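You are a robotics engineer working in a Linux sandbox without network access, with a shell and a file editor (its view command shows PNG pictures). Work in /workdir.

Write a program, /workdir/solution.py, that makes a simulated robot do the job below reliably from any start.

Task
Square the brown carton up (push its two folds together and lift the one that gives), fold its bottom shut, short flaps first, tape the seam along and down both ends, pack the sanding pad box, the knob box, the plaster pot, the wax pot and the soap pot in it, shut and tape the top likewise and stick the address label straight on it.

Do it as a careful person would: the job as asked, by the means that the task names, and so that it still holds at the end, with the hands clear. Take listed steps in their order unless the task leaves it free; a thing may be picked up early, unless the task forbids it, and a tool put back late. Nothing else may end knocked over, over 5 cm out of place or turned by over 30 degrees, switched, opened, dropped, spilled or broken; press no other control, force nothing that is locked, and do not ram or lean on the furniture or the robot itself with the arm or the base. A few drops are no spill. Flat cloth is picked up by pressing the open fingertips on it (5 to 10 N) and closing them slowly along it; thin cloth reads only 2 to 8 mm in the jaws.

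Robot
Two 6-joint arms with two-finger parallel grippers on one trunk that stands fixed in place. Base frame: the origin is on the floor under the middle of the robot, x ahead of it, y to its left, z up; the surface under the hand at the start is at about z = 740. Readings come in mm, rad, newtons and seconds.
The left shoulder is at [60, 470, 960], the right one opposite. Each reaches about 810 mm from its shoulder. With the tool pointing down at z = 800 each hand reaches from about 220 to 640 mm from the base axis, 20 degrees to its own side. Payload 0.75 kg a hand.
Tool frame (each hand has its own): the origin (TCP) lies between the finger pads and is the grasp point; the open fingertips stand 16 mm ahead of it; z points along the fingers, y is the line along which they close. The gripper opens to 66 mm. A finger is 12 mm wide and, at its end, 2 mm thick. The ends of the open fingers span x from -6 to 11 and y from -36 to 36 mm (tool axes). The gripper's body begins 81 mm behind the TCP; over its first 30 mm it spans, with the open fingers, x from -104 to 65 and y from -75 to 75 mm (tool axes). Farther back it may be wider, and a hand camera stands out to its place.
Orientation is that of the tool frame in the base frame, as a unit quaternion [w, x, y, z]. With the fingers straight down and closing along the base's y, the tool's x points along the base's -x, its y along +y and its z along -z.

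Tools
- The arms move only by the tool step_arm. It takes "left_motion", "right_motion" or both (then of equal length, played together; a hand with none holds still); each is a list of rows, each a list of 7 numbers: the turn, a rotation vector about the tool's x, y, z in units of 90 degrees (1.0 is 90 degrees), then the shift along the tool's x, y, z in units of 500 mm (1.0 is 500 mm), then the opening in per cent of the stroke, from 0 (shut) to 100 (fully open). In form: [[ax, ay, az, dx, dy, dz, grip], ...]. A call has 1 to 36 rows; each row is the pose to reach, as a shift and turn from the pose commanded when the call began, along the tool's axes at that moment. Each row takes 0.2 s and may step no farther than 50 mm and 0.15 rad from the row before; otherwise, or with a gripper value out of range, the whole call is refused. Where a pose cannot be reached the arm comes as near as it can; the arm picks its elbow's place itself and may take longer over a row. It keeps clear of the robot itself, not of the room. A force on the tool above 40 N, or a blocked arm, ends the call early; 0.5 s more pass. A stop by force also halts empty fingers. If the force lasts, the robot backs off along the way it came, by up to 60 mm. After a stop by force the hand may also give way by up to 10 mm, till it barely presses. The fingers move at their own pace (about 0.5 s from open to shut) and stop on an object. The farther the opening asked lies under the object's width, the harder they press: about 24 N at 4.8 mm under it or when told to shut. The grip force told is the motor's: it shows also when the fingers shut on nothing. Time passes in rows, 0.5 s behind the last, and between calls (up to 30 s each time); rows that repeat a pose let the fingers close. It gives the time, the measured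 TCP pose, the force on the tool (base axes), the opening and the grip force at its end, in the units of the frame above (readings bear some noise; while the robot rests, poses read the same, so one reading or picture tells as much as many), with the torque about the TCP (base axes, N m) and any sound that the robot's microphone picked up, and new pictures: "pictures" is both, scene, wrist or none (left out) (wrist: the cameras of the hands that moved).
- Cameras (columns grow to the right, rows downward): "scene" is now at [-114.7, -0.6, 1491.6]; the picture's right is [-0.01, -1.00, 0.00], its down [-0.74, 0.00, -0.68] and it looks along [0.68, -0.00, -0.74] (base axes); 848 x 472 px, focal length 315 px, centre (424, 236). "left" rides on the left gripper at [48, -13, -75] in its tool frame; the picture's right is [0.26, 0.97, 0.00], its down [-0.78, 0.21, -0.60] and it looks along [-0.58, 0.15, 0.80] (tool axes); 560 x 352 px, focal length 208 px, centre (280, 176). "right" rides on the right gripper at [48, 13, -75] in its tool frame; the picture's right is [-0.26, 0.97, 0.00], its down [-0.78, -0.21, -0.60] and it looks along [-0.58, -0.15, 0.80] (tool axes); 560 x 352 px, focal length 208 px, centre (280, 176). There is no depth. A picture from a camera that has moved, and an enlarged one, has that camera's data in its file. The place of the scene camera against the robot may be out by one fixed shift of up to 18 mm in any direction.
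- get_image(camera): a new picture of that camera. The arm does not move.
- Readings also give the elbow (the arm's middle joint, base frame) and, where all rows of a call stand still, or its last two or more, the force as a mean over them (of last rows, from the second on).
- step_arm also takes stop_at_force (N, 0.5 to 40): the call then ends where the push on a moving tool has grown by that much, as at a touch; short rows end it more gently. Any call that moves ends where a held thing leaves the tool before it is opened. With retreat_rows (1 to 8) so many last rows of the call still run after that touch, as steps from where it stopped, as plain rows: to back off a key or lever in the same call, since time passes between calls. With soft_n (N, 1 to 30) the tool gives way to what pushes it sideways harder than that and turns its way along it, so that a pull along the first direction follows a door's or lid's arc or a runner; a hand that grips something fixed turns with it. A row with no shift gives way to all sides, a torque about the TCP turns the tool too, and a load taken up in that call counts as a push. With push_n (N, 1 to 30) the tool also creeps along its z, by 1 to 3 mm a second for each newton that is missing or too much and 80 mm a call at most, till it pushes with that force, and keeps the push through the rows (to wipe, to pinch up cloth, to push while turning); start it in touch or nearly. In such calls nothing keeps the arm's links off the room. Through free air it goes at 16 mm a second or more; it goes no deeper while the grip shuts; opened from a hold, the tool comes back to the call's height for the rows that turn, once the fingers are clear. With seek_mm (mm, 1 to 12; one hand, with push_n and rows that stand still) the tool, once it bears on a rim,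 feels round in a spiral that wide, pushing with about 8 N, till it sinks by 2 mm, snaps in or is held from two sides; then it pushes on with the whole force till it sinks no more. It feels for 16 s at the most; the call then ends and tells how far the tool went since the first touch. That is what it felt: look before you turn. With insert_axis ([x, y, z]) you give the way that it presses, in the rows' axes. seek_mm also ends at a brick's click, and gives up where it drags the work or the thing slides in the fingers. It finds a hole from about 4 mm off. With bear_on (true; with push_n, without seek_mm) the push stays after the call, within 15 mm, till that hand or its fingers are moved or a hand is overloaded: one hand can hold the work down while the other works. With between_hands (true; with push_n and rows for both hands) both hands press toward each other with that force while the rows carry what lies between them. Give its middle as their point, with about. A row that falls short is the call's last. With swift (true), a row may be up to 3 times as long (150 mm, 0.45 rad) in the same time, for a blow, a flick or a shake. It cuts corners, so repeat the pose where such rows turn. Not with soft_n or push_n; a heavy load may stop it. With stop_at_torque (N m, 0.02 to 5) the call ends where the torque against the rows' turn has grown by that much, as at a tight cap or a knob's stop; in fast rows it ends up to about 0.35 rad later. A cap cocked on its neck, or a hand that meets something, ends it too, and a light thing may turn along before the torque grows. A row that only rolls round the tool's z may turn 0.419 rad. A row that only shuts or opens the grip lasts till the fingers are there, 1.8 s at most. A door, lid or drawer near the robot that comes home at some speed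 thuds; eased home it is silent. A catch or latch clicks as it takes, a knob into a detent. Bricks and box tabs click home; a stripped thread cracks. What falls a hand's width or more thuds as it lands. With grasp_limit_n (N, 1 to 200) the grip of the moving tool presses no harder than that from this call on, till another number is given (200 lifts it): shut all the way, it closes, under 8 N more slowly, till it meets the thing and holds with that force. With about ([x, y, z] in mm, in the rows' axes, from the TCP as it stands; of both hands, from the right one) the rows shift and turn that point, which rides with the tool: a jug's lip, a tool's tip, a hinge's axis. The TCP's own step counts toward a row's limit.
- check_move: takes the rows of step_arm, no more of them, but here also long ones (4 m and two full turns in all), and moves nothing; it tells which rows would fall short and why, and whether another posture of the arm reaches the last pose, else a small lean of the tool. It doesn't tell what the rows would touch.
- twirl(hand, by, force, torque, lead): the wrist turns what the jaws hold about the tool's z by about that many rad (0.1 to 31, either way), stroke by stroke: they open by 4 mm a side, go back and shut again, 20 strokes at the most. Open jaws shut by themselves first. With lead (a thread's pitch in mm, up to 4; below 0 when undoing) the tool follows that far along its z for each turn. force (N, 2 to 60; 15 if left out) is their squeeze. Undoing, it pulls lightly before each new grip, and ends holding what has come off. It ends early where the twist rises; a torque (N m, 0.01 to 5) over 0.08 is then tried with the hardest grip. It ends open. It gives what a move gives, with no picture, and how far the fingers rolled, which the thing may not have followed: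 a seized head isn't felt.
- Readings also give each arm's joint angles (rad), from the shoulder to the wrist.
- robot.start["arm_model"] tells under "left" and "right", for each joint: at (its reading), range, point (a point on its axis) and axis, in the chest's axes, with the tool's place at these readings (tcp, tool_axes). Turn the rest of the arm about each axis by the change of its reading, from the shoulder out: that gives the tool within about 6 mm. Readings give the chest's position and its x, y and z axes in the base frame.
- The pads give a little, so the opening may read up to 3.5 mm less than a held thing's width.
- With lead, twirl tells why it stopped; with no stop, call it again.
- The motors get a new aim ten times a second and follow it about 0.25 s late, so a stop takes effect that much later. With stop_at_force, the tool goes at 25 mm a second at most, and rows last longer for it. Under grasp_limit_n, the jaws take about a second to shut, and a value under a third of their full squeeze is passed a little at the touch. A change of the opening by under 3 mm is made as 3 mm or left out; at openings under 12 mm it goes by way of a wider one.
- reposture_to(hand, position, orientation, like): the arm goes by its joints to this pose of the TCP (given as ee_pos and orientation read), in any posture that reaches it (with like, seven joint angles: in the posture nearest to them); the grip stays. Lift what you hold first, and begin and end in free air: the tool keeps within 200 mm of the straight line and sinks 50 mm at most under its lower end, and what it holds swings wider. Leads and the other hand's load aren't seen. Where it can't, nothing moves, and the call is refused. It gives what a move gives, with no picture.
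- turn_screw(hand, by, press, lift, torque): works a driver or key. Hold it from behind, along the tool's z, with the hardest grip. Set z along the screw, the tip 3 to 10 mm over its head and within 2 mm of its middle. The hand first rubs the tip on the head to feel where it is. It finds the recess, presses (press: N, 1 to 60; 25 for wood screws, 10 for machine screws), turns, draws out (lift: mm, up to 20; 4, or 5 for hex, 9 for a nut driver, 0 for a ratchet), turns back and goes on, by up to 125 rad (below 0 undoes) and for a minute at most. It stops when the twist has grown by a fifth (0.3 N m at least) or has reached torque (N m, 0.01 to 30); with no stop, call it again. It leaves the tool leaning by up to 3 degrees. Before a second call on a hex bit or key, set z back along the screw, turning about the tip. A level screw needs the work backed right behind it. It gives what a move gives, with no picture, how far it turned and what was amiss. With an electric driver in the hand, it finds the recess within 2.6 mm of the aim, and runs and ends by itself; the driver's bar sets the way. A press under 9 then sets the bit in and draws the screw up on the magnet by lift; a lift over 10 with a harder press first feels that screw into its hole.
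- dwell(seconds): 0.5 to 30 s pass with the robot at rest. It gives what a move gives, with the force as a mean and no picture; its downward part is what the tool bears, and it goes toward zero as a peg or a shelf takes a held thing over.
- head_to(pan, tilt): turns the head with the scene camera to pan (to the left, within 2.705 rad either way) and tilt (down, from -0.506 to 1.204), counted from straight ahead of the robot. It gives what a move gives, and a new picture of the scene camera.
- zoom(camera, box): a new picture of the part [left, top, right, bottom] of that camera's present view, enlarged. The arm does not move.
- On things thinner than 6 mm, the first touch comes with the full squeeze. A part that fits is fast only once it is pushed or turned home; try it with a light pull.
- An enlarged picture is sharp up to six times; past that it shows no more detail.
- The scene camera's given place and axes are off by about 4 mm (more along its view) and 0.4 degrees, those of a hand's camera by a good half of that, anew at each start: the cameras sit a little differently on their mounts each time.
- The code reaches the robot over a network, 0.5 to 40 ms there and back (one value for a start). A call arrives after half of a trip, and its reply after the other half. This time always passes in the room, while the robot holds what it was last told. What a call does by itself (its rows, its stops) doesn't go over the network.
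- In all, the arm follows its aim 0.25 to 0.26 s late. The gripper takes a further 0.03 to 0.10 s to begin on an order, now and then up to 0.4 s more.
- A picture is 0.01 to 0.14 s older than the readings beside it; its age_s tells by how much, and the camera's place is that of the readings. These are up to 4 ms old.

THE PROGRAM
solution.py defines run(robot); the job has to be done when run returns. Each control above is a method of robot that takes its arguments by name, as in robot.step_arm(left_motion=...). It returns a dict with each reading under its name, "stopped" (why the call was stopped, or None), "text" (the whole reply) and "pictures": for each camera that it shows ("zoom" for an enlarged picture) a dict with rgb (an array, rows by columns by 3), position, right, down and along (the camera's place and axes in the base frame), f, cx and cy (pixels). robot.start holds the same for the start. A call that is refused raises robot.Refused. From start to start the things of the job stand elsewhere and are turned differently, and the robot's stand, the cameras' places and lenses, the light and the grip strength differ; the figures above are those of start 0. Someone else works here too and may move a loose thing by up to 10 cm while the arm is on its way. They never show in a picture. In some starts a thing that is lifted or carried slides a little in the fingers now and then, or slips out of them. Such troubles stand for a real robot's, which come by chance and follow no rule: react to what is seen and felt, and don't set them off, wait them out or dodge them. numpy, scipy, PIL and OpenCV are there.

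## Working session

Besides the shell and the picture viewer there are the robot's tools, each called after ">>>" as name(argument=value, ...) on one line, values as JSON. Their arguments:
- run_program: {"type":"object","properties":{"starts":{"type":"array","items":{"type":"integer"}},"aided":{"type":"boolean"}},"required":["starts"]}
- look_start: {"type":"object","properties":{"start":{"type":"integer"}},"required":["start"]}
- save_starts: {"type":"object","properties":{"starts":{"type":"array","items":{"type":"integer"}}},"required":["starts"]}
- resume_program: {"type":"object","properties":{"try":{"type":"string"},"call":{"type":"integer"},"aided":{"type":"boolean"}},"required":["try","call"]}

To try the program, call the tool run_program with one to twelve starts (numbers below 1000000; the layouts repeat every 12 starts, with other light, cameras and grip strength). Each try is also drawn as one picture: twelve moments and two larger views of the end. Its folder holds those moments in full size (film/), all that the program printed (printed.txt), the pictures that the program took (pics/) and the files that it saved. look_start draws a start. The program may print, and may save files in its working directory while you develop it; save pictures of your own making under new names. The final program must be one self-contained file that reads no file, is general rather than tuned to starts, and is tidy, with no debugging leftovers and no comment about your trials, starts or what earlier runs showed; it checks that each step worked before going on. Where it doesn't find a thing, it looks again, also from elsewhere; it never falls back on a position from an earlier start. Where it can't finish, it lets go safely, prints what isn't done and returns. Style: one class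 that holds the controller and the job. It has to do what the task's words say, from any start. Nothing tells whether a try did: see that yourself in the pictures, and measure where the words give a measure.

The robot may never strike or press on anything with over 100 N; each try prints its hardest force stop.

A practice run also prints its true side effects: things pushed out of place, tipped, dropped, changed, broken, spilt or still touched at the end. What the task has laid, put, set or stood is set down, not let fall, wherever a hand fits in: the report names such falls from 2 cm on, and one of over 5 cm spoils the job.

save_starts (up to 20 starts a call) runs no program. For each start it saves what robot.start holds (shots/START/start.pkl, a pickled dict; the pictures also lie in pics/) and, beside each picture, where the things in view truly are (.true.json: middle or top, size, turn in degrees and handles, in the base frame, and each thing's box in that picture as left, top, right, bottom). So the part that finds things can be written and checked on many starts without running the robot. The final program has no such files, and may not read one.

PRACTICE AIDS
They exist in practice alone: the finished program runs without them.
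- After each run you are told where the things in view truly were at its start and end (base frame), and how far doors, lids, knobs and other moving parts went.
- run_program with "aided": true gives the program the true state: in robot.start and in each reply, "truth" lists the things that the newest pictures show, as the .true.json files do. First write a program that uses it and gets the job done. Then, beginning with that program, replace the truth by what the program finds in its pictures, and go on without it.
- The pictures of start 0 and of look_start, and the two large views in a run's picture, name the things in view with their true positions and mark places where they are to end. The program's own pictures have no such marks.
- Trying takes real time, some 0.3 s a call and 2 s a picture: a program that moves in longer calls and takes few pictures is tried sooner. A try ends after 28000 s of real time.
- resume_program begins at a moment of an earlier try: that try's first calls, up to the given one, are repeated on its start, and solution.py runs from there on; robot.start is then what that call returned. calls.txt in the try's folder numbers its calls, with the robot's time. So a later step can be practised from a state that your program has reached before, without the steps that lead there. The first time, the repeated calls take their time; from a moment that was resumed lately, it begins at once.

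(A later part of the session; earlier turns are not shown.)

```bash
cd /workdir; cat src/00_head.py src/10_math.py src/20_control.py
```

```text
"""Make up a carton, pack it, tape it shut and label it with a two-armed robot.

Lengths are in mm, forces in N and angles in degrees; only joint angles are in rad.
"""
from collections import namedtuple
from itertools import product
from types import SimpleNamespace

import cv2
import numpy as np
from scipy.optimize import least_squares
from scipy.spatial.transform import Rotation

X, Y, Z = np.eye(3)
HANDS = ('left', 'right')
SIDE = {'left': 1, 'right': -1}
TABLE = 740.0
WORK_PLACE, WORK_AZIMUTH = np.array([400.0, -45.0]), -40.0   # where both arms reach all of the carton
PACK_PLACE = np.array([410.0, -30.0])
WALL, FLAP = 104.5, 83.5                                     # the carton's height when shut, and a flap's

# The goods. place is where each goes in the carton: along, across and above the table. The hand barely fits
# between the flaps, so it points in at yaw from the carton's length and at lean from the vertical.
Good = namedtuple('Good', 'name size round place yaw lean')
GOODS = (Good('sanding pad box', (85, 50, 34), False, (69, 0, 7), 0, 30),
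         Good('knob box', (50, 45, 40), False, (72, 0, 41), 0, 30),
         Good('plaster pot', (54, 54, 62), True, (-8, 38, 3.5), 58, 32),
         Good('wax pot', (54, 54, 40), True, (-61, -2, 7), 5, -8),
         Good('soap pot', (42, 42, 68), True, (-3, -37, 3.5), -61, 27))
BOARD = TABLE + 9                                            # the goods stand on it

# The tape gun, in its own axes: x from the handle to the head, z along the roll's axle.
HANDLE, ROLLER, ROLL = np.array([[-48.0, -18.5, 0.0], [141.5, -50.5, 0.0], [38.0, 9.5, 0.0]])

# The arms.
SHOULDER = np.array([60.0, 470.0, 960.0])
UPPER_ARM = np.array([59.55, 0.0, 300.0])
FOREARM, WRIST_TO_TOOL = 300.0, 199.7
TOOL_IN_WRIST = np.array([[0.0, 0, 1], [0, 1, 0], [-1, 0, 0]])
JOINT_MIN = np.array([-3.0, -1.77, 0.35, -3.0, 0.15, -3.0])   # short of a straight elbow or wrist
JOINT_MAX = np.array([3.0, 1.17, 3.05, 3.0, 2.15, 3.0])
DEAD_BAND = np.array([4, 10, 5, 3, 2, 6]) / 1000      # rad that a joint trails its command
STIFFNESS = np.array([55, 280, 280, 25, 100, 25.0])   # N m per rad
FINGERTIP = np.array([2.0, 0.0, 16.0])                # in the tool's axes
PARKED = np.radians([-30, -35, 130, 0, 85, 0])
CALIBRATION_POSES = np.radians([
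    [34, 44, 43, -20, 95, -118], [38, -9, 127, -28, 30, -89], [9, 1, 112, 13, 65, -72],
    [55, 5, 105, -30, 73, -33], [30, 25, 76, 35, 98, 31], [21, 17, 107, 64, 38, 64],
    [25, 35, 58, 25, 82, 134]])

# A pose of the tool with the opening (per cent) and the force to exert; None keeps the last value.
Way = namedtuple('Way', 'p R grip push', defaults=(None,) * 4)
# A picture and its camera; the columns of axes are right, down and along.
View = namedtuple('View', 'rgb origin axes f centre')


class Trouble(Exception):
    """A step of the job did not work."""


def vec(*values):
    return np.array(values, float)


def unit(v):
    return np.asarray(v, float) / np.linalg.norm(v)


def turn(axis, degrees):
    return Rotation.from_rotvec(unit(axis) * np.radians(degrees)).as_matrix()


def rotvec(R):
    return Rotation.from_matrix(R).as_rotvec()


def from_rotvec(v):
    return Rotation.from_rotvec(v).as_matrix()


def heading(azimuth, dip=0.0):
    """The direction at this azimuth (from x to the left) and this far below the horizontal."""
    a, d = np.radians([azimuth, dip])
    return vec(np.cos(a) * np.cos(d), np.sin(a) * np.cos(d), -np.sin(d))


def azimuth_of(v):
    return float(np.degrees(np.arctan2(v[1], v[0])))


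def wrap(degrees, period=360.0):
    return (degrees + period / 2) % period - period / 2


def frame(z, x=None, y=None):
    """The axes whose z is given and whose x (or y) lies as near as it can to the given one."""
    z = unit(z)
    x = unit(np.cross(y, z) if x is None else x - z * (z @ x))
    return np.c_[x, np.cross(z, x), z]


def tip_at(p, R, grip=None, push=None, point=FINGERTIP):
    """The way point that brings this point of the tool to p."""
    return Way(np.asarray(p, float) - R @ point, R, grip, push)


def about(i, rad):
    """The rotation about coordinate axis i."""
    c, s, j, k = np.cos(rad), np.sin(rad), (i + 1) % 3, (i + 2) % 3
    R = np.eye(3)
    R[j, j], R[j, k], R[k, j], R[k, k] = c, -s, s, c
    return R


def forward(hand, q):
    """The tool's pose at these joint angles."""
    s = -SIDE[hand]
    upper = about(2, s * q[0]) @ about(1, q[1])
    fore = upper @ about(1, q[2] - np.pi / 2)
    last = fore @ about(0, s * q[3]) @ about(1, q[4]) @ about(0, s * q[5])
    wrist = SHOULDER * vec(1, -s, 1) + upper @ UPPER_ARM + fore[:, 0] * FOREARM
    return wrist + last[:, 0] * WRIST_TO_TOOL, last @ TOOL_IN_WRIST


def inverse(hand, p, R):
    """The joint angles for a pose, with the elbow up and the wrist bent down; limits are not looked at."""
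    s = -SIDE[hand]
    wrist = p - R[:, 2] * WRIST_TO_TOOL - SHOULDER * vec(1, -s, 1)
    swivel, out = np.arctan2(wrist[1], wrist[0]), np.hypot(wrist[0], wrist[1])
    upper, span = np.linalg.norm(UPPER_ARM), np.linalg.norm(wrist)
    cosine = (upper ** 2 + span ** 2 - FOREARM ** 2) / (2 * upper * span)
    if abs(cosine) > 1:
        raise Trouble(f'the {hand} arm cannot reach {np.round(p)}')
    lean = np.arctan2(out, wrist[2]) - np.arccos(cosine) - np.arctan2(UPPER_ARM[0], UPPER_ARM[2])
    elbow = about(1, lean) @ UPPER_ARM
    pitch = np.arctan2(elbow[2] - wrist[2], out - elbow[0])
    M = (about(2, swivel) @ about(1, pitch)).T @ R @ TOOL_IN_WRIST.T
    return vec(s * swivel, lean, pitch + np.pi / 2 - lean, s * np.arctan2(M[1, 0], -M[2, 0]),
               np.arccos(np.clip(M[0, 0], -1, 1)), s * np.arctan2(M[0, 1], M[0, 2]))


def ease(hand, path):
    """How far, in rad, the arm stays from its limits along a path; below zero it cannot follow it."""
    poses = [path[0][:2]]
    for way in path[1:]:
        p, R = poses[-1]
        spin = rotvec(R.T @ way.R)
        count = int(max(np.linalg.norm(way.p - p) / 25, np.linalg.norm(spin) / 0.12)) + 1
        poses += [(p + f * (way.p - p), R @ from_rotvec(f * spin)) for f in np.arange(1, count + 1) / count]
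    try:
        q = np.unwrap([inverse(hand, p, R) for p, R in poses], axis=0)
    except Trouble:
        return -1.0
    return min((q - JOINT_MIN).min(), (JOINT_MAX - q).min())


def jacobian(hand, q, point):
    """The shift in m of a point of the tool for each rad of each joint."""
    places = np.array([p + R @ point for p, R in (forward(hand, q + d) for d in np.eye(7, 6) * 1e-5)])
    return (places[:6] - places[6]).T * 100


def project(view, points):
    d = (np.asarray(points, float) - view.origin) @ view.axes
    return view.centre + view.f * d[..., :2] / np.maximum(d[..., 2:], 1e-3)


def cast(view, pixels, z):
    """Where the rays through these pixels meet the height z."""
    d = (np.asarray(pixels, float) - view.centre) / view.f
    d = np.concatenate([d, np.ones_like(d[..., :1])], -1) @ view.axes.T
    return view.origin + d * ((z - view.origin[2]) / d[..., 2])[..., None]


def sample(image, pixels):
    """The image at a two-dimensional array of pixel places; zero outside it."""
    return cv2.remap(image, pixels.astype(np.float32) - 0.5, None, cv2.INTER_LINEAR)


class Packer:
    """The controller of both arms, the robot's sight and the job."""

    def __init__(self, robot):
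        self.robot = robot
        self.reading = robot.start
        self.scene_error = np.zeros(6)
        self.arms = {}
        for hand in HANDS:
            self.arms[hand] = SimpleNamespace(offset=np.zeros(6), mount=np.zeros(6), bias=np.zeros(6), grip=100.0,
                                              weight=0.0, contact=np.zeros(3))
            self.adopt_pose(hand)

    # ---------------------------------------------------------------- arm control

    def call(self, control, **arguments):
        reply = getattr(self.robot, control)(**arguments)
        if 'left_ee_pos' in reply:
            self.reading = reply
        return reply

    def read_pose(self, hand):
        w, x, y, z = self.reading[hand + '_orientation']
        return vec(*self.reading[hand + '_ee_pos']), Rotation.from_quat([x, y, z, w]).as_matrix()

    def read_joints(self, hand):
        return np.delete(vec(*self.reading[hand + '_joint angles']), 2)

    def joints(self, hand):
        """The true joint angles."""
        return self.read_joints(hand) + self.arms[hand].offset

    def pose(self, hand):
        """The true pose of the tool."""
        p, R = self.read_pose(hand)
        (p0, R0), (p1, R1) = forward(hand, self.read_joints(hand)), forward(hand, self.joints(hand))
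        return p + p1 - p0, R1 @ R0.T @ R

    def point(self, hand, point=FINGERTIP):
        p, R = self.pose(hand)
        return p + R @ point

    def width(self, hand):
        return self.reading[hand + '_grip_width']

    def adopt_pose(self, hand):
        """Take the measured pose as the commanded one, as the robot does after a stop."""
        arm = self.arms[hand]
        arm.command = self.read_pose(hand)
        arm.way = Way(*self.pose(hand), arm.grip, np.zeros(3))
        arm.q = inverse(hand, arm.way.p, arm.way.R)
        arm.trend = np.zeros(6)

    def command_for(self, hand, way):
        """The command that brings the soft, rubbing joints to a way point with its force."""
        arm = self.arms[hand]
        q = inverse(hand, way.p, way.R)
        arm.trend = np.clip(arm.trend + (q - arm.q) / 0.002, -1, 1)
        arm.q, arm.way, arm.grip = q, way, way.grip
        q = q - arm.offset + arm.bias + DEAD_BAND * arm.trend
        if way.push.any() or arm.weight:
            q = q + jacobian(hand, arm.q, arm.contact).T @ (way.push + arm.weight * Z) / STIFFNESS
        arm.command = forward(hand, q)
        return arm.command

    def rows_through(self, paths, step, swing, ramp):
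        """Way points for the hands, cut into rows that run together."""
        rows = {hand: [self.arms[hand].way] for hand in paths}
        for i in range(max(map(len, paths.values()))):
            legs, count = {}, 1
            for hand, path in paths.items():
                old = rows[hand][-1]
                new = Way(*(o if n is None else n for o, n in zip(old, path[min(i, len(path) - 1)])))
                legs[hand] = old, new, rotvec(old.R.T @ new.R)
                need = (np.linalg.norm(new.p - old.p) / step, np.degrees(np.linalg.norm(legs[hand][2])) / swing,
                        np.linalg.norm(new.push - old.push) / 6)
                count = max(count, int(np.ceil(max(need) - 1e-6)))
            for hand, (old, new, spin) in legs.items():
                for f in np.arange(1, count + 1) / count:
                    rows[hand].append(Way(old.p + f * (new.p - old.p), old.R @ from_rotvec(f * spin),
                                          old.grip + f * (new.grip - old.grip) if ramp else new.grip,
                                          old.push + f * (new.push - old.push)))
        return {hand: path[1:] for hand, path in rows.items()}

    def move(self, left=None, right=None, step=30.0, swing=6.5, ramp=False, **options):
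        """Move through way points in straight lines; tell whether the move ran to its end."""
        paths = {hand: [path] if isinstance(path, Way) else path
                 for hand, path in zip(HANDS, (left, right)) if path is not None}
        rows = self.rows_through(paths, step, swing, ramp)
        for first in range(0, len(next(iter(rows.values()))), 36):
            motions = {}
            for hand in rows:
                p0, R0 = self.arms[hand].command
                motion = motions[hand + '_motion'] = []
                for way in rows[hand][first:first + 36]:
                    p, R = self.command_for(hand, way)
                    motion.append(np.r_[rotvec(R0.T @ R) / (np.pi / 2), (p - p0) @ R0 / 500, way.grip].tolist())
            reply = self.call('step_arm', **motions, **options)
            if reply['stopped'] or 'out of reach' in reply['text']:
                for hand in rows:
                    self.adopt_pose(hand)
                return False
        return True

    def shift(self, left=None, right=None, **options):
        ways = {hand: Way(self.arms[hand].way.p + by) for hand, by in zip(HANDS, (left, right)) if by is not None}
        return self.move(**ways, **options)

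    def settle(self, *hands, within=1.5, tries=3):
        """Close the loop on the measured joints until the hands stand where they are wanted."""
        for _ in range(tries):
            ways = {}
            for hand in hands:
                arm, (p, R) = self.arms[hand], self.pose(hand)
                if np.linalg.norm(p - arm.way.p) < within and np.linalg.norm(rotvec(R.T @ arm.way.R)) < 0.02:
                    continue
                error = np.clip(arm.q - inverse(hand, p, R), -0.03, 0.03)
                large = np.abs(error) > vec(1.2, 1.2, 1.5, 8, 3, 8) / 1000
                reverses = large & (np.sign(error) * arm.trend < 0.9)
                arm.bias = arm.bias + large * np.where(reverses, 0.6, 0.9) * error
                arm.trend = np.where(reverses, 0.8 * np.sign(error), arm.trend)
                ways[hand] = arm.way
            if not ways:
                return
            self.move(**ways)

    def swing_to(self, left=None, right=None, grip=None):
        """Move the joints straight to these angles."""
        goals = {hand: q for hand, q in zip(HANDS, (left, right)) if q is not None}
        count = 1
        for hand, q in goals.items():
            poses = [forward(hand, c) for c in np.linspace(self.arms[hand].q, q, 21)]
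            for (p0, R0), (p1, R1) in zip(poses, poses[1:]):
                need = max(np.linalg.norm(p1 - p0) / 36, np.linalg.norm(rotvec(R0.T @ R1)) / 0.12)
                count = max(count, int(np.ceil(20 * need)), int(np.abs(q - self.arms[hand].q).max() / 0.15))
        paths = {hand: [Way(*forward(hand, c), grip, np.zeros(3))
                        for c in np.linspace(self.arms[hand].q, q, count + 1)[1:]] for hand, q in goals.items()}
        return self.move(**paths, step=40, swing=7.5)

    def enter(self, left=None, right=None, grip=None):
        """Swing the hands to the start of their paths, after checking that they can follow them."""
        paths = {hand: path for hand, path in zip(HANDS, (left, right)) if path is not None}
        if any(ease(hand, path) < 0 for hand, path in paths.items()):
            raise Trouble('the work lies out of reach')
        return self.swing_to(**{hand: inverse(hand, *path[0][:2]) for hand, path in paths.items()}, grip=grip)

    def park(self, *hands):
        self.swing_to(**{hand: PARKED for hand in hands or HANDS})

    def touch(self, hand, by, force=9.0):
        """Creep on until something is touched; tell whether it was."""
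        return not self.shift(**{hand: by}, step=3, stop_at_force=force)

    def wait(self, seconds):
        self.call('dwell', seconds=seconds)
```

>>> resume_program(try="044_start6", call=172, aided=true)

```text
start 6: the program ran to its end; ended at 342 s after 59 calls; force stops 0; side effects: parcel is still touched; parcel right is still touched; parcel back is still touched; parcel left is still touched; picture: runs/048_start6/film.png
truly, at the start (base frame, mm): brown carton middle [435.0, 80.0, 742.0], turned -90.0 degrees; sanding pad box middle [567.0, 392.0, 766.0], turned 114.0 degrees; brown carton inside top [390.0, 80.0, 828.0], turned -90.0 degrees; knob box middle [665.0, 388.0, 769.0], turned 114.0 degrees; plaster pot middle [502.0, 317.0, 780.0], turned 114.0 degrees; wax pot middle [630.0, 466.0, 769.0], turned 114.0 degrees; soap pot middle [467.0, 396.0, 783.0], turned 114.0 degrees; address label middle [439.0, -445.0, 815.0], turned -90.0 degrees; brown carton back bottom flap middle [341.0, -90.0, 752.0], turned to 0.0 degrees (shut 90.0, open 0.0); brown carton back wall middle [435.0, -90.0, 752.0], turned to 178.0 degrees (shut 90.0, open 0.0); brown carton front bottom flap middle [341.0, 80.0, 742.0], turned to 0.0 degrees (shut 90.0, open 0.0); brown carton left bottom flap middle [345.0, 115.0, 749.0], turned to 0.0 degrees (shut 90.0, open 0.0); brown carton back top flap middle [529.0, -90.0, 752.0], turned to 0.0 degrees (shut 90.0, open 0.0); brown carton left wall middle [435.0, 115.0, 749.0], turned to 2.0 degrees (shut 90.0, open 0.0); brown carton front top flap middle [529.0, 80.0, 742.0], turned to 0.0 degrees (shut 90.0, open 0.0); brown carton left top flap middle [525.0, 115.0, 749.0], turned to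 0.0 degrees (shut 90.0, open 0.0)
truly, at the end (base frame, mm): brown carton middle [316.0, -134.0, 877.0], turned -32.0 degrees; sanding pad box middle [567.0, 392.0, 766.0], turned 114.0 degrees; brown carton inside top [361.0, -60.0, 922.0], turned -32.0 degrees; knob box middle [665.0, 388.0, 769.0], turned 114.0 degrees; plaster pot middle [502.0, 317.0, 780.0], turned 114.0 degrees; wax pot middle [630.0, 466.0, 769.0], turned 114.0 degrees; soap pot middle [467.0, 396.0, 783.0], turned 114.0 degrees; address label middle [439.0, -445.0, 815.0], turned -90.0 degrees; brown carton left wall middle [261.0, 3.0, 877.0], turned to 87.7 degrees (shut 90.0, open 0.0); brown carton right wall middle [468.0, -126.0, 878.0], turned to 87.7 degrees (shut 90.0, open 0.0); brown carton right bottom flap middle [431.0, -102.0, 925.0], turned to 89.7 degrees (shut 90.0, open 0.0); brown carton left bottom flap middle [296.0, -22.0, 924.0], turned to 89.7 degrees (shut 90.0, open 0.0); brown carton back wall middle [412.0, 11.0, 878.0], turned to 92.3 degrees (shut 90.0, open 0.0); brown carton front bottom flap middle [338.0, -97.0, 928.0], turned to 89.8 degrees (shut 90.0, open 0.0); brown carton back bottom flap middle [389.0, -26.0, 929.0], turned to 89.9 degrees (shut 90.0, open 0.0); brown carton left top flap middle [261.0, 3.0, 787.0], turned to -0.0 degrees (shut 90.0, open 0.0)
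truly, parts that move: brown carton back bottom flap turns from 90 (shut) to 0 (open) degrees: 0 at the start, 0 to 90.2 on the way, 89.9 at the end; brown carton back wall turns from 90 (shut) to 0 (open) degrees: 178 at the start, 92.3 to 178 on the way, 92.3 at the end; brown carton front bottom flap turns from 90 (shut) to 0 (open) degrees: 0 at the start, 0 to 89.9 on the way, 89.8 at the end; brown carton left bottom flap turns from 90 (shut) to 0 (open) degrees: 0 at the start, 0 to 89.9 on the way, 89.7 at the end; brown carton back top flap turns from 90 (shut) to 0 (open) degrees: 0 at the start, 0 to 0 on the way, 0 at the end; brown carton left wall turns from 90 (shut) to 0 (open) degrees: 2 at the start, 2 to 87.7 on the way, 87.7 at the end; brown carton front top flap turns from 90 (shut) to 0 (open) degrees: 0 at the start, 0 to 1.5 on the way, 0.9 at the end; brown carton left top flap turns from 90 (shut) to 0 (open) degrees: 0 at the start, 0 to 0 on the way, -0 at the end
```

```bash
cd /workdir; r=$(ls -d runs/*|tail -1); echo $r; cat $r/log.txt; ls $r $r/pics | head -50; cat src/50_square.py src/55_fold.py
```

```text
runs/048_start6
[178] A | l tip[443.3 24.6 864.7] e[-0.5 0.2 -0.2] 0.4d F[ 4. 11. -0.] w0.0 | r tip[ 340.6 -125.6 864.1] e[ 1.4 0.4 -0.9] 1.0d F[ -9. -12. 4.] w0.0
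    up 299.9 [337.0, -119.0, 911.0] -35.0 92
[180] up | l tip[441.8 24.5 893.3] e[-1.9 0.1 -6.5] 0.7d F[ 5. 9. -4.] w0.0 | r tip[ 339.1 -125.9 898.5] e[-0.1 -0. -1.5] 1.5d F[ -7. -10. -5.] w0.0
    wait 301.5 [337.0, -119.0, 912.0] -35.0 92
    end 303.3 [335.0, -121.0, 876.0] -34.0 90
[188] B | l tip[434.2 22. 864.2] e[-2. -2.5 -0.8] 0.8d F[11. 6. -2.] w0.0 | r tip[ 335.7 -127.6 865.4] e[ 1.7 -0.4 0.2] 1.1d F[-4. -9. 3.] w0.0
    up 307.8 [334.0, -124.0, 910.0] -34.0 90
[190] up | l tip[433.9 21.9 897.5] e[-2.2 -2.6 -2.5] 1.0d F[12. 4. -5.] w0.0 | r tip[ 336.1 -127.7 899.2] e[ 2.1 -0.5 -0.9] 1.0d F[-1. -7. -5.] w0.0
    wait 309.3 [334.0, -124.0, 911.0] -34.0 90
    end 311.3 [327.0, -126.0, 876.0] -34.0 90
[198] C | l tip[427.8 17.9 864.5] e[-0.3 -1.6 -0.5] 0.1d F[10. 10. -3.] w0.0 | r tip[ 326. -132.8 862.7] e[ 0.3 -0.5 -2.2] 0.6d F[ -8. -13. 2.] w0.0
    up 316.0 [324.0, -129.0, 910.0] -34.0 91
[200] up | l tip[426. 16.9 896.4] e[-2.2 -2.7 -3.6] 0.3d F[ 7. 11. -4.] w0.0 | r tip[ 324. -133.6 896.1] e[-1.8 -1.3 -3.8] 1.1d F[ -9. -11. -5.] w0.0
    wait 317.5 [324.0, -129.0, 911.0] -34.0 91
    end 319.4 [318.0, -129.0, 876.0] -33.0 90
[208] D | l tip[415.5 16.7 865.7] e[-1.1 -1.5 0.7] 0.4d F[0. 6. 0.] w0.0 | r tip[ 316.4 -136.2 862.8] e[-0.5 -0.9 -2.1] 0.3d F[-6. -8. 1.] w0.0
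    up 323.4 [316.0, -132.0, 877.0] -33.0 90
[210] up | l tip[413.9 17.2 897.5] e[-2.7 -1. -2.6] 0.4d F[ 6. 3. -3.] w0.0 | r tip[ 314.4 -135.6 895.3] e[-2.5 -0.2 -4.6] 0.6d F[-4. -6. -5.] w0.0
    wait 324.9 [316.0, -132.0, 878.0] -33.0 90
    end 326.7 [316.0, -133.0, 876.0] -33.0 90
[222] V | l tip[319.2 46.3 880.2] e[ 2.9 -0.3 0.2] 0.8d F[-5. 11. 4.] w65.9 | r tip[ 415.8 -174.1 880.6] e[ 2.4 -2.4 0.6] 0.9d F[ 9. -7. -3.] w65.9
     V carton [316.0, -134.0, 876.0] yaw -32.0 tilt 90 bb:90 bw:92 fb:90 lb:90 lt:0 lw:88 rb:90 rw:88
    up 336.5 [315.0, -133.0, 910.0] -32.0 90
[225] up | l tip[316.3 47.4 912.2] e[ 0. 0.7 -2.8] 1.1d F[-4. 7. -5.] w65.9 | r tip[ 414.6 -172.3 914.2] e[ 1.3 -0.6 -0.9] 0.4d F[ 3. -7. -4.] w65.9
    wait 338.6 [315.0, -133.0, 910.0] -32.0 90
    wait 340.6 [315.0, -133.0, 910.0] -32.0 90
     V carton [315.0, -133.0, 910.0] yaw -32.0 tilt 90 bb:90 bw:92 fb:90 lb:90 lt:0 lw:88 rb:90 rw:88
runs/048_start6:
calls.txt
film
film.png
log.txt
pics
printed.txt
solution.py
v0.png
v0.view
v1.png
v1.view

runs/048_start6/pics:
209_zoom.json
209_zoom.png
217_right.json
217_right.png
219_right.json
219_right.png
223_right.json
223_right.png
228_right.json
228_right.png
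230_right.json
230_right.png
233_right.json
233_right.png
238_right.json
238_right.png
240_right.json
240_right.png
244_right.json
244_right.png
249_right.json
249_right.png
251_right.json
251_right.png
254_right.json
254_right.png
262_zoom.json
262_zoom.png
265_right.json
265_right.png
267_right.json
267_right.png
269_right.json
269_right.png
270_zoom.json
270_zoom.png
    # ---------------------------------------------------------------- squaring up

    def square_up(self, flat):
        """Push the folds together, lift the right one, and bend the walls over until they stay square."""
        u = flat.R[:, 0]
        fold, azimuth = flat.p + flat.R @ vec(-120, -33, 0), azimuth_of(u)
        table = dict.fromkeys(HANDS, 0.0)

        def poke(hand, along, height, lean=15, grip=100.0, push=0 * Z):
            s = SIDE[hand]
            R = frame(heading(azimuth + 90 - 90 * s, 90 - lean), y=-u)
            return tip_at(fold + along * u + (height + table[hand]) * Z, R, grip, push, vec(2, 0.33 * s * grip, 16))

        def opened(angle, force, lean=43, grip=0.0):
            c, s = np.cos(np.radians(angle)), np.sin(np.radians(angle))
            slid = np.clip(175 - (62 * c / s if 170 * s > 62 else 170 * c), 2, 75)
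            return dict(left=poke('left', slid - 2 * s, 4 - min(angle / 3, 5), lean, grip, force * u),
                        right=poke('right', slid + 240 + 170 * c, 3 + 170 * s,
                                   push=-force * unit((240 + 170 * c) * u + 170 * s * Z)))

        paths = {hand: [poke(hand, along, height) for height in (130, 14)] for hand, along in zip(HANDS, (-9, 419))}
        self.enter(**paths)
        self.move(**paths)
        self.settle(*HANDS)
        for hand in HANDS:
            if not self.touch(hand, -30 * Z):
                raise Trouble('the table was not felt beside the carton')
            table[hand] = self.point(hand, vec(2, 33 * SIDE[hand], 16))[2] - TABLE
        self.move(poke('left', -9, 4), poke('right', 419, 8.5))
        self.settle(*HANDS, within=0.8)
        self.move(poke('left', 0, 3.5), poke('right', 410, 8.5), step=3)
        for force in (4, 10):
            self.move(Way(push=force * u), Way(push=-force * u))
        self.rep(f'squeezed {table}')
        for stage in ((7, 10, 15, 100), (12, 10, 22, 100), (20, 8, 30, 100), (28, 6, 38, 100), (35, 4, 43, 100)):
            self.move(**opened(*stage), step=8)
            self.rep(stage)
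        self.move(**opened(35, 4), ramp=True)
        for stage in ((50, 2), (70, 1), (90, 0), (100, 0)):
            self.move(**opened(*stage), step=8)
            self.rep(stage)
        self.state('100')
        self.move(right=Way(push=-4 * Z))
        self.move(Way(self.arms['left'].way.p - 25 * u + 8 * Z), opened(110, 0)['right']._replace(push=-4 * Z), step=6)
        self.shift(left=-30 * u + 120 * Z)
        self.shift(left=-60 * u + 60 * Z)
        self.move(right=[opened(angle, 0)['right']._replace(push=-4 * Z) for angle in (120, 130, 136)], step=8)
        self.state('136')
        self.wait(25)
        self.move(right=[opened(angle, 0)['right'] for angle in (125, 110, 95, 80)], step=10)
        self.shift(right=90 * u + 80 * Z)


    # ---------------------------------------------------------------- turning the carton over

    @staticmethod
    def per_hand(stages):
        """A list of way points for both hands, as one path for each hand."""
        return {hand: [stage[hand] for stage in stages] for hand in stages[0]}

    def stand_up(self, sleeve):
        """Take the lying sleeve by its short bottom flaps, stand it bottom up and turn it to the work place."""
        def holds(centre, height, azimuth, roll, depth=28, grip=0.0, dips=(20, 20)):
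            R = turn(Z, azimuth) @ turn(X, -roll)
            return {hand: tip_at(vec(*centre, TABLE + height) + R @ vec(-SIDE[hand] * 121.75, depth - 131, 0),
                                 R @ frame(heading(90, dip), x=-Z), grip) for hand, dip in zip(HANDS, dips)}

        start, azimuth, middle = sleeve.p[:2], azimuth_of(sleeve.R[:, 0]), vec(385, -15)
        approach = [holds(start, height, azimuth, 0, depth, 80, (dip, dip))
                    for height, depth, dip in ((210, -25, 30), (132, -16, 26), (122, 20, 22), (88.5, 28, 20))]
        rolling = [holds(start + f * (middle - start), 88.5 * np.cos(f * np.pi / 2) + 135 * np.sin(f * np.pi / 2)
                         + 36 * np.sqrt(f * (1 - f)), azimuth + f * wrap(-90 - azimuth), 90 * f)
                   for f in np.linspace(0, 1, 7)]
        turning = [holds(middle + f * (WORK_PLACE - middle), height, -90 + f * (WORK_AZIMUTH + 90), 90, dips=(10, -25))
                   for f, height in ((0, 135), (0, 147), (0.33, 147), (0.67, 147), (1, 147), (1, 134))]
        self.enter(**self.per_hand(approach + rolling + turning), grip=80)
        self.move(**approach[1])
        self.settle(*HANDS, within=2.5)
        self.move(**self.per_hand(approach[2:]), step=15)
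        self.move(**rolling[0])
        self.move(**self.per_hand(rolling[1:-1]), step=20, swing=5)
        self.move(**rolling[-1], step=8, swing=3)
        self.move(Way(grip=45.0), Way(grip=45.0))
        self.move(**{hand: way._replace(grip=45.0) for hand, way in turning[0].items()})
        self.move(**turning[0])
        self.rep('regripped'); self.state('regripped', 'r0')
        self.move(**self.per_hand(turning[1:-1]), step=20, swing=5)
        self.move(**turning[-1], step=5)
        self.rep('down'); self.state('down', 'r1')
        self.move(Way(grip=60.0), Way(grip=60.0))
        self.move(**holds(WORK_PLACE, 134, WORK_AZIMUTH, 90, -40, 60, (10, -25)), step=20)

    # ---------------------------------------------------------------- folding the flaps

    @staticmethod
    def fork(rim, hand, tip, roll, gap, dip=36, finger=-1, push=(0, 0, 0), splay=0, flap=-1):
        """The open fingers astride the near (-1) or far (1) long flap, pointing in from the hand's own end.

        tip is where the inner (-1) or outer (1) finger ends: so far in from the end, in from the hinge of the
        long flap and above it; push is along the same axes. A roll lifts the outer finger over the inner one.
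        """
        axes, sense = np.c_[SIDE[hand] * rim.R[:, 0], -flap * rim.R[:, 1], Z], SIDE[hand] * flap
        R = frame(heading(azimuth_of(axes[:, 0]) + SIDE[hand] * splay, dip), x=-Z) @ turn(Z, sense * roll)
        return tip_at(rim.p + axes @ (tip - vec(120, 85, 0)), R, gap / 0.66, axes @ push,
                      vec(2, sense * finger * gap / 2, 16))

    def fold_flaps(self, rim):
        """Fold the short flaps and hold them down until a long one lies on them; the left hand ends holding all."""
        def both(*arguments, **options):
            return {hand: self.fork(rim, hand, *arguments, **options) for hand in HANDS}

        def short(angle, radius, roll, force=0.0):
            c, s = np.cos(np.radians(angle)), np.sin(np.radians(angle))
            return both((radius * s - 7 * c, 44, radius * c + 9 * s - 4), roll, 66, push=(force * c, 0, -force * s),
                        splay=np.interp(angle, [-15, 60], [8, 0]))

        def far_long(angle, roll, force, gap=66, radius=64):
            c, s = np.cos(np.radians(angle)), np.sin(np.radians(angle))
            return self.fork(rim, 'left', (65, radius * s - 4 * c, radius * c + 6 * s), roll, gap, 42, 1,
                             (0, force * c, -force * s), flap=1)

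        S = lambda tag: (self.rep(tag), self.state(tag, 'f' + tag, rim.p, (360, 360, 260)), DRY or self.tpose())
        shorts = [short(-8, 135, 5), short(-15, 50, 10), short(0, 48, 10), short(30, 45, 15, 2), short(60, 40, 20, 4),
                  short(85, 36, 25, 6), both((31, 44, -3), 30, 66, push=(0, 0, -14))]
        near_long = [self.fork(rim, 'right', (31, 44, -3), roll, gap, push=(0, 0, -14))
                     for roll, gap in ((50, 66), (65, 66), (80, 66), (92, 66), (92, 50))]
        leave = [both((31, 50, 8), 25, 66), both((-25, 56, 40), 20, 66), both((-30, 75, 120), 0, 66)]
        self.enter(**self.per_hand(shorts + leave[:2]), grip=100.0)
        self.move(**shorts[1])
        self.settle(*HANDS, within=2.5)
        self.move(**self.per_hand(shorts[2:]), step=10)
        S('1')
        self.move(right=near_long[:2], swing=4, ramp=True)
        S('2')
        self.move(right=near_long[2:4], swing=4, ramp=True)
        S('3')
        self.move(right=near_long[4:], swing=4, ramp=True)
        S('4'); self.save('near')
        self.move(left=self.per_hand(leave)['left'][:2], step=12)
        self.move(left=[leave[2]['left'], far_long(-10, -20, 0, radius=120), far_long(-18, -20, 0)])
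        S('5')
        self.move(left=[far_long(0, -25, 0), far_long(20, -25, 1), far_long(45, -25, 3), far_long(60, -20, 4)], step=10)
        S('6')
        self.move(left=far_long(60, 0, 6), swing=4)
        S('7')
        self.move(right=[self.fork(rim, "right", tip, 92, 62, splay=splay) for tip, splay in (((29, 46, 3), 0), ((-18, 46, 28), 3), ((-40, 10, 50), 15))], step=12)
        S('8')
        self.move(left=self.fork(rim, 'left', (60, 85, 3), 0, 56, 42, 0, (0, 0, -12)), step=8, ramp=True)
        S('9')
```

```bash
cd /workdir; cat runs/046_start6/log.txt | cut -c1-260; cat runs/047_start6/log.txt | cut -c1-260; cat src/70_pack.py; grep -n "def turn_over" -A32 runs/046_start6/solution.py
```

```text
[177] clamped | l tip[416.7 41. 836.6] e[-2.4 -0.4 -3.4] 1.2d F[11. 5. -3.] w0.0 | r tip[ 314.2 -109.3 838.6] e[-0.4 -0.4 -1.3] 1.0d F[-7. -8. 4.] w0.0
     clamped carton [337.0, -121.0, 876.0] yaw -34.0 tilt 90 bb:90 bw:92 fb:90 ft:1 lb:90 lt:0 lw:88 rb:90
[179] lifted | l tip[436.5 25.9 895.2] e[-3.1 -1.3 -4.8] 1.0d F[ 3. 8. -4.] w0.0 | r tip[ 332. -122.7 897. ] e[-3.1 0.4 -3. ] 1.1d F[-6. -8. -5.] w0.0
     lifted carton [336.0, -121.0, 876.0] yaw -34.0 tilt 90 bb:90 bw:92 fb:90 ft:1 lb:90 lw:88 rb:90 rw:88
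[181] lifted | l tip[435.1 25.3 933.7] e[-4.4 -1.9 -6.3] 0.9d F[ 3. 8. -5.] w0.0 | r tip[ 331.9 -123.5 936.7] e[-3.2 -0.4 -3.3] 0.9d F[-5. -7. -4.] w0.0
     lifted carton [334.0, -122.0, 890.0] yaw -35.0 tilt 91 bb:90 bw:92 fb:90 ft:1 lb:90 lw:88 rb:90 rw:88
[183] over | l tip[372. 108.5 940.7] e[-21.7 -20.2 0.6] 3.0d F[ 6. -4. -1.] w0.0 | r tip[284.2 -15. 940.7] e[ 7.1 -3.3 0.8] 1.4d F[-2. -4. 1.] w0.0
     over carton [289.0, -46.0, 876.0] yaw -40.0 tilt 90 bb:90 bw:92 fb:90 ft:1 lb:90 lw:88 rb:90 rw:88
[185] half | l tip[448.9 32.4 932.9] e[-19.9 -32.8 39.7] 5.4d F[-4. 5. 20.] w0.0 | r tip[363.4 -62.3 934.9] e[11.2 11.3 41.4] 5.9d F[-5. -1. 21.] w0.0
     half carton [283.0, -53.0, 876.0] yaw -40.0 tilt 90 bb:90 bw:92 fb:90 ft:7 lb:90 rb:90 rt:0 rw:88
   [187] STOPPED stopped in row 11 (right hand): the force on the tool passed its limit at 40 N (the readings are from after the stop); the commanded pose is now the measured one
[187] down | l tip[468.7 7. 849.2] e[0. 0. 0.] 0.0d F[10. -5. -3.] w0.0 | r tip[409.9 -84.6 935.4] e[0. 0. 0.] 0.0d F[3. 0. 1.] w0.0
     down carton [273.0, -60.0, 876.0] yaw -41.0 tilt 90 bb:90 bw:92 fb:90 ft:8 lb:90 rb:90 rt:0 rw:88
   [189] STOPPED stopped in row 14 (right hand): the force on the tool passed its limit at 40 N (the readings are from after the stop); the commanded pose is now the measured one
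   [190] STOPPED stopped in row 15 (right hand): the force on the tool passed its limit at 40 N (the readings are from after the stop); the commanded pose is now the measured one
     over carton [273.0, -60.0, 876.0] yaw -40.0 tilt 90 
saved over at call 193 t 328.3 wall 81
{'name': 'brown carton', 'centre': [273.0, -60.0, 876.0], 'size': [240.0, 101.0, 4.0], 'yaw': -40.0, 'tilt': 90, 'foot_top_z': [826.0, 927.0]}
[330.3   4.2 740. ] -40.0
       only [273.0, -60.0, 876.0] -40.0
[176] 7 | l tip[441.9 23.8 875.9] e[-1.8 -0.5 -4.2] 0.8d F[11. 3. -4.] w0.0 | r tip[ 338.8 -125.8 876.8] e[-0.5 0.1 -3.2] 1.0d F[-7. -9. 2.] w0.0
    clamped 297.7 [337.0, -120.0, 876.0] -35.0 90
[178] up | l tip[440.4 24.1 899.4] e[-3.4 -0.2 -5.6] 0.7d F[ 5. 8. -3.] w0.0 | r tip[ 337. -125.1 901. ] e[-2.2 0.8 -4. ] 0.9d F[-5. -9. -4.] w0.0
    up 298.6 [337.0, -120.0, 876.0] -35.0 90
    wait 300.2 [337.0, -120.0, 876.0] -35.0 90
    wait 301.7 [337.0, -120.0, 876.0] -35.0 90
[187] 13 | l tip[443.6 23.4 879.3] e[-0.3 -0.9 -0.7] 0.6d F[13. 12. -1.] w0.0 | r tip[ 339. -125.4 877.4] e[-0.4 0.5 -2.7] 1.3d F[ -9. -14. 3.] w0.0
    clamped 306.0 [337.0, -119.0, 876.0] -35.0 90
   [189] STOPPED stopped in row 1 (left hand): the arm was blocked (hand on something outside); the commanded pose is now the measured one
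[189] up | l tip[444.5 23.1 879.2] e[0. 0. 0.] 0.0d F[ 1. 0. -0.] w0.0 | r tip[ 339.2 -125.3 877.6] e[0. 0. 0.] 0.0d F[-0. -1. 2.] w0.0
    up 306.6 [337.0, -119.0, 876.0] -35.0 90
    wait 308.1 [337.0, -119.0, 876.0] -35.0 90
    wait 309.7 [337.0, -119.0, 876.0] -35.0 90
[200] 7 | l tip[443.2 23.6 876.9] e[-0.5 -0.7 -3.1] 0.1d F[ 8. 8. -2.] w65.9 | r tip[ 338.7 -128.2 876.2] e[-0.5 -2.2 -3.6] 1.0d F[ -6. -11. 2.] w65.9
    clamped 317.6 [349.0, -128.0, 876.0] -26.0 90
[202] up | l tip[439.8 23.1 899.7] e[-3.8 -1.2 -5.4] 0.6d F[ 4. 9. -3.] w65.9 | r tip[ 337.8 -129.9 899.1] e[-1.3 -3.8 -5.7] 1.3d F[-5. -8. -4.] w65.9
    up 318.6 [348.0, -130.0, 876.0] -27.0 90
    wait 320.1 [348.0, -130.0, 876.0] -27.0 90
    wait 321.6 [348.0, -129.0, 876.0] -27.0 90
[211] 13 | l tip[442.3 22.1 881.2] e[-1.4 -2.2 1.2] 0.3d F[14. 15. -0.] w65.9 | r tip[ 340.2 -130.7 874.7] e[ 0.9 -4.5 -5.1] 1.3d F[-10. -17. 0.] w65.9
    clamped 325.9 [348.0, -130.0, 876.0] -27.0 90
   [213] STOPPED stopped in row 1 (left hand): the arm was blocked (hand on something outside); the commanded pose is now the measured one
[213] up | l tip[441.8 21.5 881.4] e[0. 0. 0.] 0.0d F[ 2. -1. 0.] w65.9 | r tip[ 339.5 -131.5 873.7] e[0. 0. 0.] 0.0d F[ 0. -1. 1.] w65.9
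    up 326.6 [348.0, -130.0, 876.0] -27.0 90
    wait 328.1 [348.0, -130.0, 876.0] -27.0 90
    wait 329.6 [348.0, -130.0, 876.0] -27.0 90

    # ---------------------------------------------------------------- packing

    def turn_over(self, carton):
        """Lift the carton between two fingertips below its centre of weight, so that it swings over, and roll it down."""
        def holds(pose, along, height, force=7.0, out=0.0, across=0.0):
            w, pivot = pose.R[:, 1], pose.p + pose.R @ vec(along, across, height)
            return {hand: tip_at(pivot + SIDE[hand] * (91.5 + out) * w,
                                 frame(heading(azimuth_of(-SIDE[hand] * w) + 25, 28), x=-Z), 0.0,
                                 -SIDE[hand] * force * w) for hand in HANDS}

        goal, aside, low = Way(vec(*PACK_PLACE, TABLE), turn(Z, WORK_AZIMUTH)), 30, 88
        high, reach = WALL + FLAP - low, 123.5 + aside
        radius, flat = np.hypot(reach, low), np.arctan2(reach, low)
        approach = [holds(carton, -aside, height, 0, out) for height, out in ((260, 25), (high, 18), (high, 8))]
        lifting = [holds(carton, along - aside, height) for along, height in ((12, high + 20), (25, 160), (25, 200))]
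        landing = [holds(goal, aside + 25 + 1.1 * (radius * np.sin(angle) - reach), radius * np.cos(angle) - 1, across=20)
                   for angle in np.linspace(0, flat, 7)]
        over = holds(goal, aside + 25 - 1.1 * reach, 200, across=20)
        leave = [holds(goal, aside, height, 0, out) for height, out in ((low, 0), (low, 20), (260, 35))]
        self.enter(**self.per_hand(approach + lifting + [over] + landing + leave), grip=0.0)
        self.move(**self.per_hand(approach[:2]))
        self.settle(*HANDS, within=2)
        self.move(**self.per_hand([holds(carton, -aside, high, force) for force in (0, 3, 7)]), step=4)
        self.rep('clamped'); self.state('clamped', 'v0')
        self.move(**self.per_hand(lifting[:2]), step=8)
        self.rep('lifted'); self.state('lifted', 'v1')
        self.move(**self.per_hand(lifting[2:]), step=8)
        self.rep('lifted'); self.state('lifted', 'v2')
        self.move(**over, step=12)
        self.rep('over'); self.state('over', 'v3')
        self.move(**self.per_hand(landing[:4]), step=8)
        self.rep('half'); self.state('half', 'v4')
        self.move(**self.per_hand(landing[4:]), step=8)
        self.rep('down'); self.state('down', 'v5')
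        self.move(**holds(goal, aside, low - 1), step=6)
        self.move(**self.per_hand([holds(goal, aside, low, 3)] + leave[:2]), step=5)
        self.move(**leave[2])

    @staticmethod
    def hand_outline(gap):
        """Points on the underside of the gripper, from between the fingertips and in the tool's axes."""
        fingers = [(x * (6 + back / 3), y * (gap / 2 + 2 + 0.36 * back), -back)
                   for x, y, back in product((-1, 0, 1), (-1, 1), range(0, 80, 10))]
        rail = product((-24, 20), range(-75, 76, 15), [-88])
        cameras = [*product((38, 63), (-25, 0), [-82]), *product([-103], (-22, 22), [-112])]
        return np.array([*fingers, *rail, *cameras], float)

    @staticmethod
    def room_round(good, pose, points):
        """How near these points come to a standing good."""
        q = np.abs((points - pose.p) @ pose.R)
        beyond = np.hypot(q[:, 0], q[:, 1]) - good.size[0] / 2 if good.round else (q[:, :2] - vec(*good.size[:2]) / 2).max(1)
        return np.maximum(beyond, points[:, 2] - pose.p[2] - good.size[2]).min()

    def plan_packing(self, good, standing, carton):
        """The way points that take a good, from the side where the hand has most room, and set it in its place."""
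        pose, lift = standing[good], max(14, good.size[2] - 21) * Z
        u, up = carton.R[:, 0], WALL + FLAP
        target = carton.p + carton.R @ good.place + lift
        R = carton.R @ frame(heading(good.yaw, 90 - good.lean), x=-heading(good.yaw))
        clear = TABLE + up + 6 - (self.hand_outline(0) @ R.T)[48:, 2].min()
        inside = [tip_at(vec(*target[:2], TABLE + up + 22) + lift - 20 * u, turn(carton.R[:, 1], -14) @ R),
                  tip_at(vec(*target[:2], clear), R), tip_at(target + 9 * Z, R), tip_at(target, R)]
        options = []
        for side, more in product(range(0, 360, 15 if good.round else 180 if good.size[0] > 60 else 90), (0, 10)):
            azimuth = azimuth_of(pose.R[:, 0]) + side
            R = frame(heading(azimuth, 90 - good.lean - more), x=-heading(azimuth))
            width = good.size[0 if side % 180 else 1]
            points = pose.p + lift + self.hand_outline(66) @ R.T
            room = min([self.room_round(other, standing[other], points) for other in standing if other != good] + [20])
            high = tip_at(vec(*pose.p[:2], TABLE + 150) + lift, R)
            path = [high, tip_at(pose.p + lift + 75 * Z, R), tip_at(pose.p + lift, R)]
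            margin = ease('left', path + [high] + self.carry(high, inside[0]) + inside)
            if margin > 0:
                options.append((room + 40 * min(margin, 0.3) - 2 * more, width, path))
        if not options:
            raise Trouble(f'the {good.name} is out of reach')
        return *max(options, key=lambda option: option[0])[1:], inside

    @staticmethod
    def carry(start, end):
        """A way from over the goods to over the carton, which rises above the flaps first."""
        spin = from_rotvec(rotvec(end.R @ start.R.T) / 4)
        return [Way(vec(*(0.75 * start.p + 0.25 * end.p)[:2], end.p[2]), spin @ start.R), end]

    def pack(self, good, standing, carton):
        width, path, inside = self.plan_packing(good, standing, carton)
        print(good.name, 'az', round(azimuth_of(-path[0].R[:, 0])), [np.degrees(inverse('left', *w[:2])).round() for w in (path[2], inside[0], inside[3])])
        self.enter(left=path, grip=100.0)
        self.move(left=path[1])
        self.settle('left')
        self.look_from('left') and self.keep(self.look_from('left'), 'w' + good.name[:4])
        self.move(left=path[2], step=15)
        self.settle('left')
        self.move(left=Way(grip=0.0))
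        self.rep('gripped', ['left'])
        self.move(left=[path[0]] + self.carry(path[0], inside[0]))
        self.move(left=inside[1], step=20)
        self.settle('left')
        self.state('in', 'a' + good.name[:4], carton.p + 100 * Z, (250, 250, 200))
        self.move(left=inside[2], step=15)
        self.settle('left')
        self.move(left=inside[3], step=3)
        self.rep('down', ['left'])
        self.move(left=Way(grip=min(100.0, (width + 9) / 0.66)))
        self.move(left=inside[1], step=15)
        self.move(left=[inside[0], self.carry(path[0], inside[0])[0]])
764:    def turn_over(self, carton):
765-        """Lift the carton between two fingertips below its centre of weight, so that it swings over, and roll it down."""
766-        def holds(pose, along, height, force=7.0, out=0.0, across=0.0):
767-            w, pivot = pose.R[:, 1], pose.p + pose.R @ vec(along, across, height)
768-            return {hand: tip_at(pivot + SIDE[hand] * (91.5 + out) * w,
769-                                 frame(heading(azimuth_of(-SIDE[hand] * w) + 25, 28), x=-Z), 0.0,
770-                                 -SIDE[hand] * force * w) for hand in HANDS}
771-
772-        goal, aside, low = Way(vec(*PACK_PLACE, TABLE), turn(Z, WORK_AZIMUTH)), 30, 88
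773-        high, reach = WALL + FLAP - low, 123.5 + aside
774-        radius, flat = np.hypot(reach, low), np.arctan2(reach, low)
775-        approach = [holds(carton, -aside, height, 0, out) for height, out in ((260, 25), (high, 18), (high, 8))]
776-        lifting = [holds(carton, along - aside, height) for along, height in ((12, high + 20), (25, 160), (25, 200))]
777-        landing = [holds(goal, aside + 25 + 1.1 * (radius * np.sin(angle) - reach), radius * np.cos(angle) - 1, across=20)
778-                   for angle in np.linspace(0, flat, 7)]
779-        over = holds(goal, aside + 25 - 1.1 * reach, 200, across=20)
780-        leave = [holds(goal, aside, height, 0, out) for height, out in ((low, 0), (low, 20), (260, 35))]
781-        self.enter(**self.per_hand(approach + lifting + [over] + landing + leave), grip=0.0)
782-        self.move(**self.per_hand(approach[:2]))
783-        self.settle(*HANDS, within=2)
784-        self.move(**self.per_hand([holds(carton, -aside, high, force) for force in (0, 3, 7)]), step=4)
785-        self.rep('clamped'); self.state('clamped', 'v0')
786-        self.move(**self.per_hand(lifting[:2]), step=8)
787-        self.rep('lifted'); self.state('lifted', 'v1')
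788-        self.move(**self.per_hand(lifting[2:]), step=8)
789-        self.rep('lifted'); self.state('lifted', 'v2')
790-        self.move(**over, step=12)
791-        self.rep('over'); self.state('over', 'v3')
792-        self.move(**self.per_hand(landing[:4]), step=8)
793-        self.rep('half'); self.state('half', 'v4')
794-        self.move(**self.per_hand(landing[4:]), step=8)
795-        self.rep('down'); self.state('down', 'v5')
796-        self.move(**holds(goal, aside, low - 1), step=6)
```

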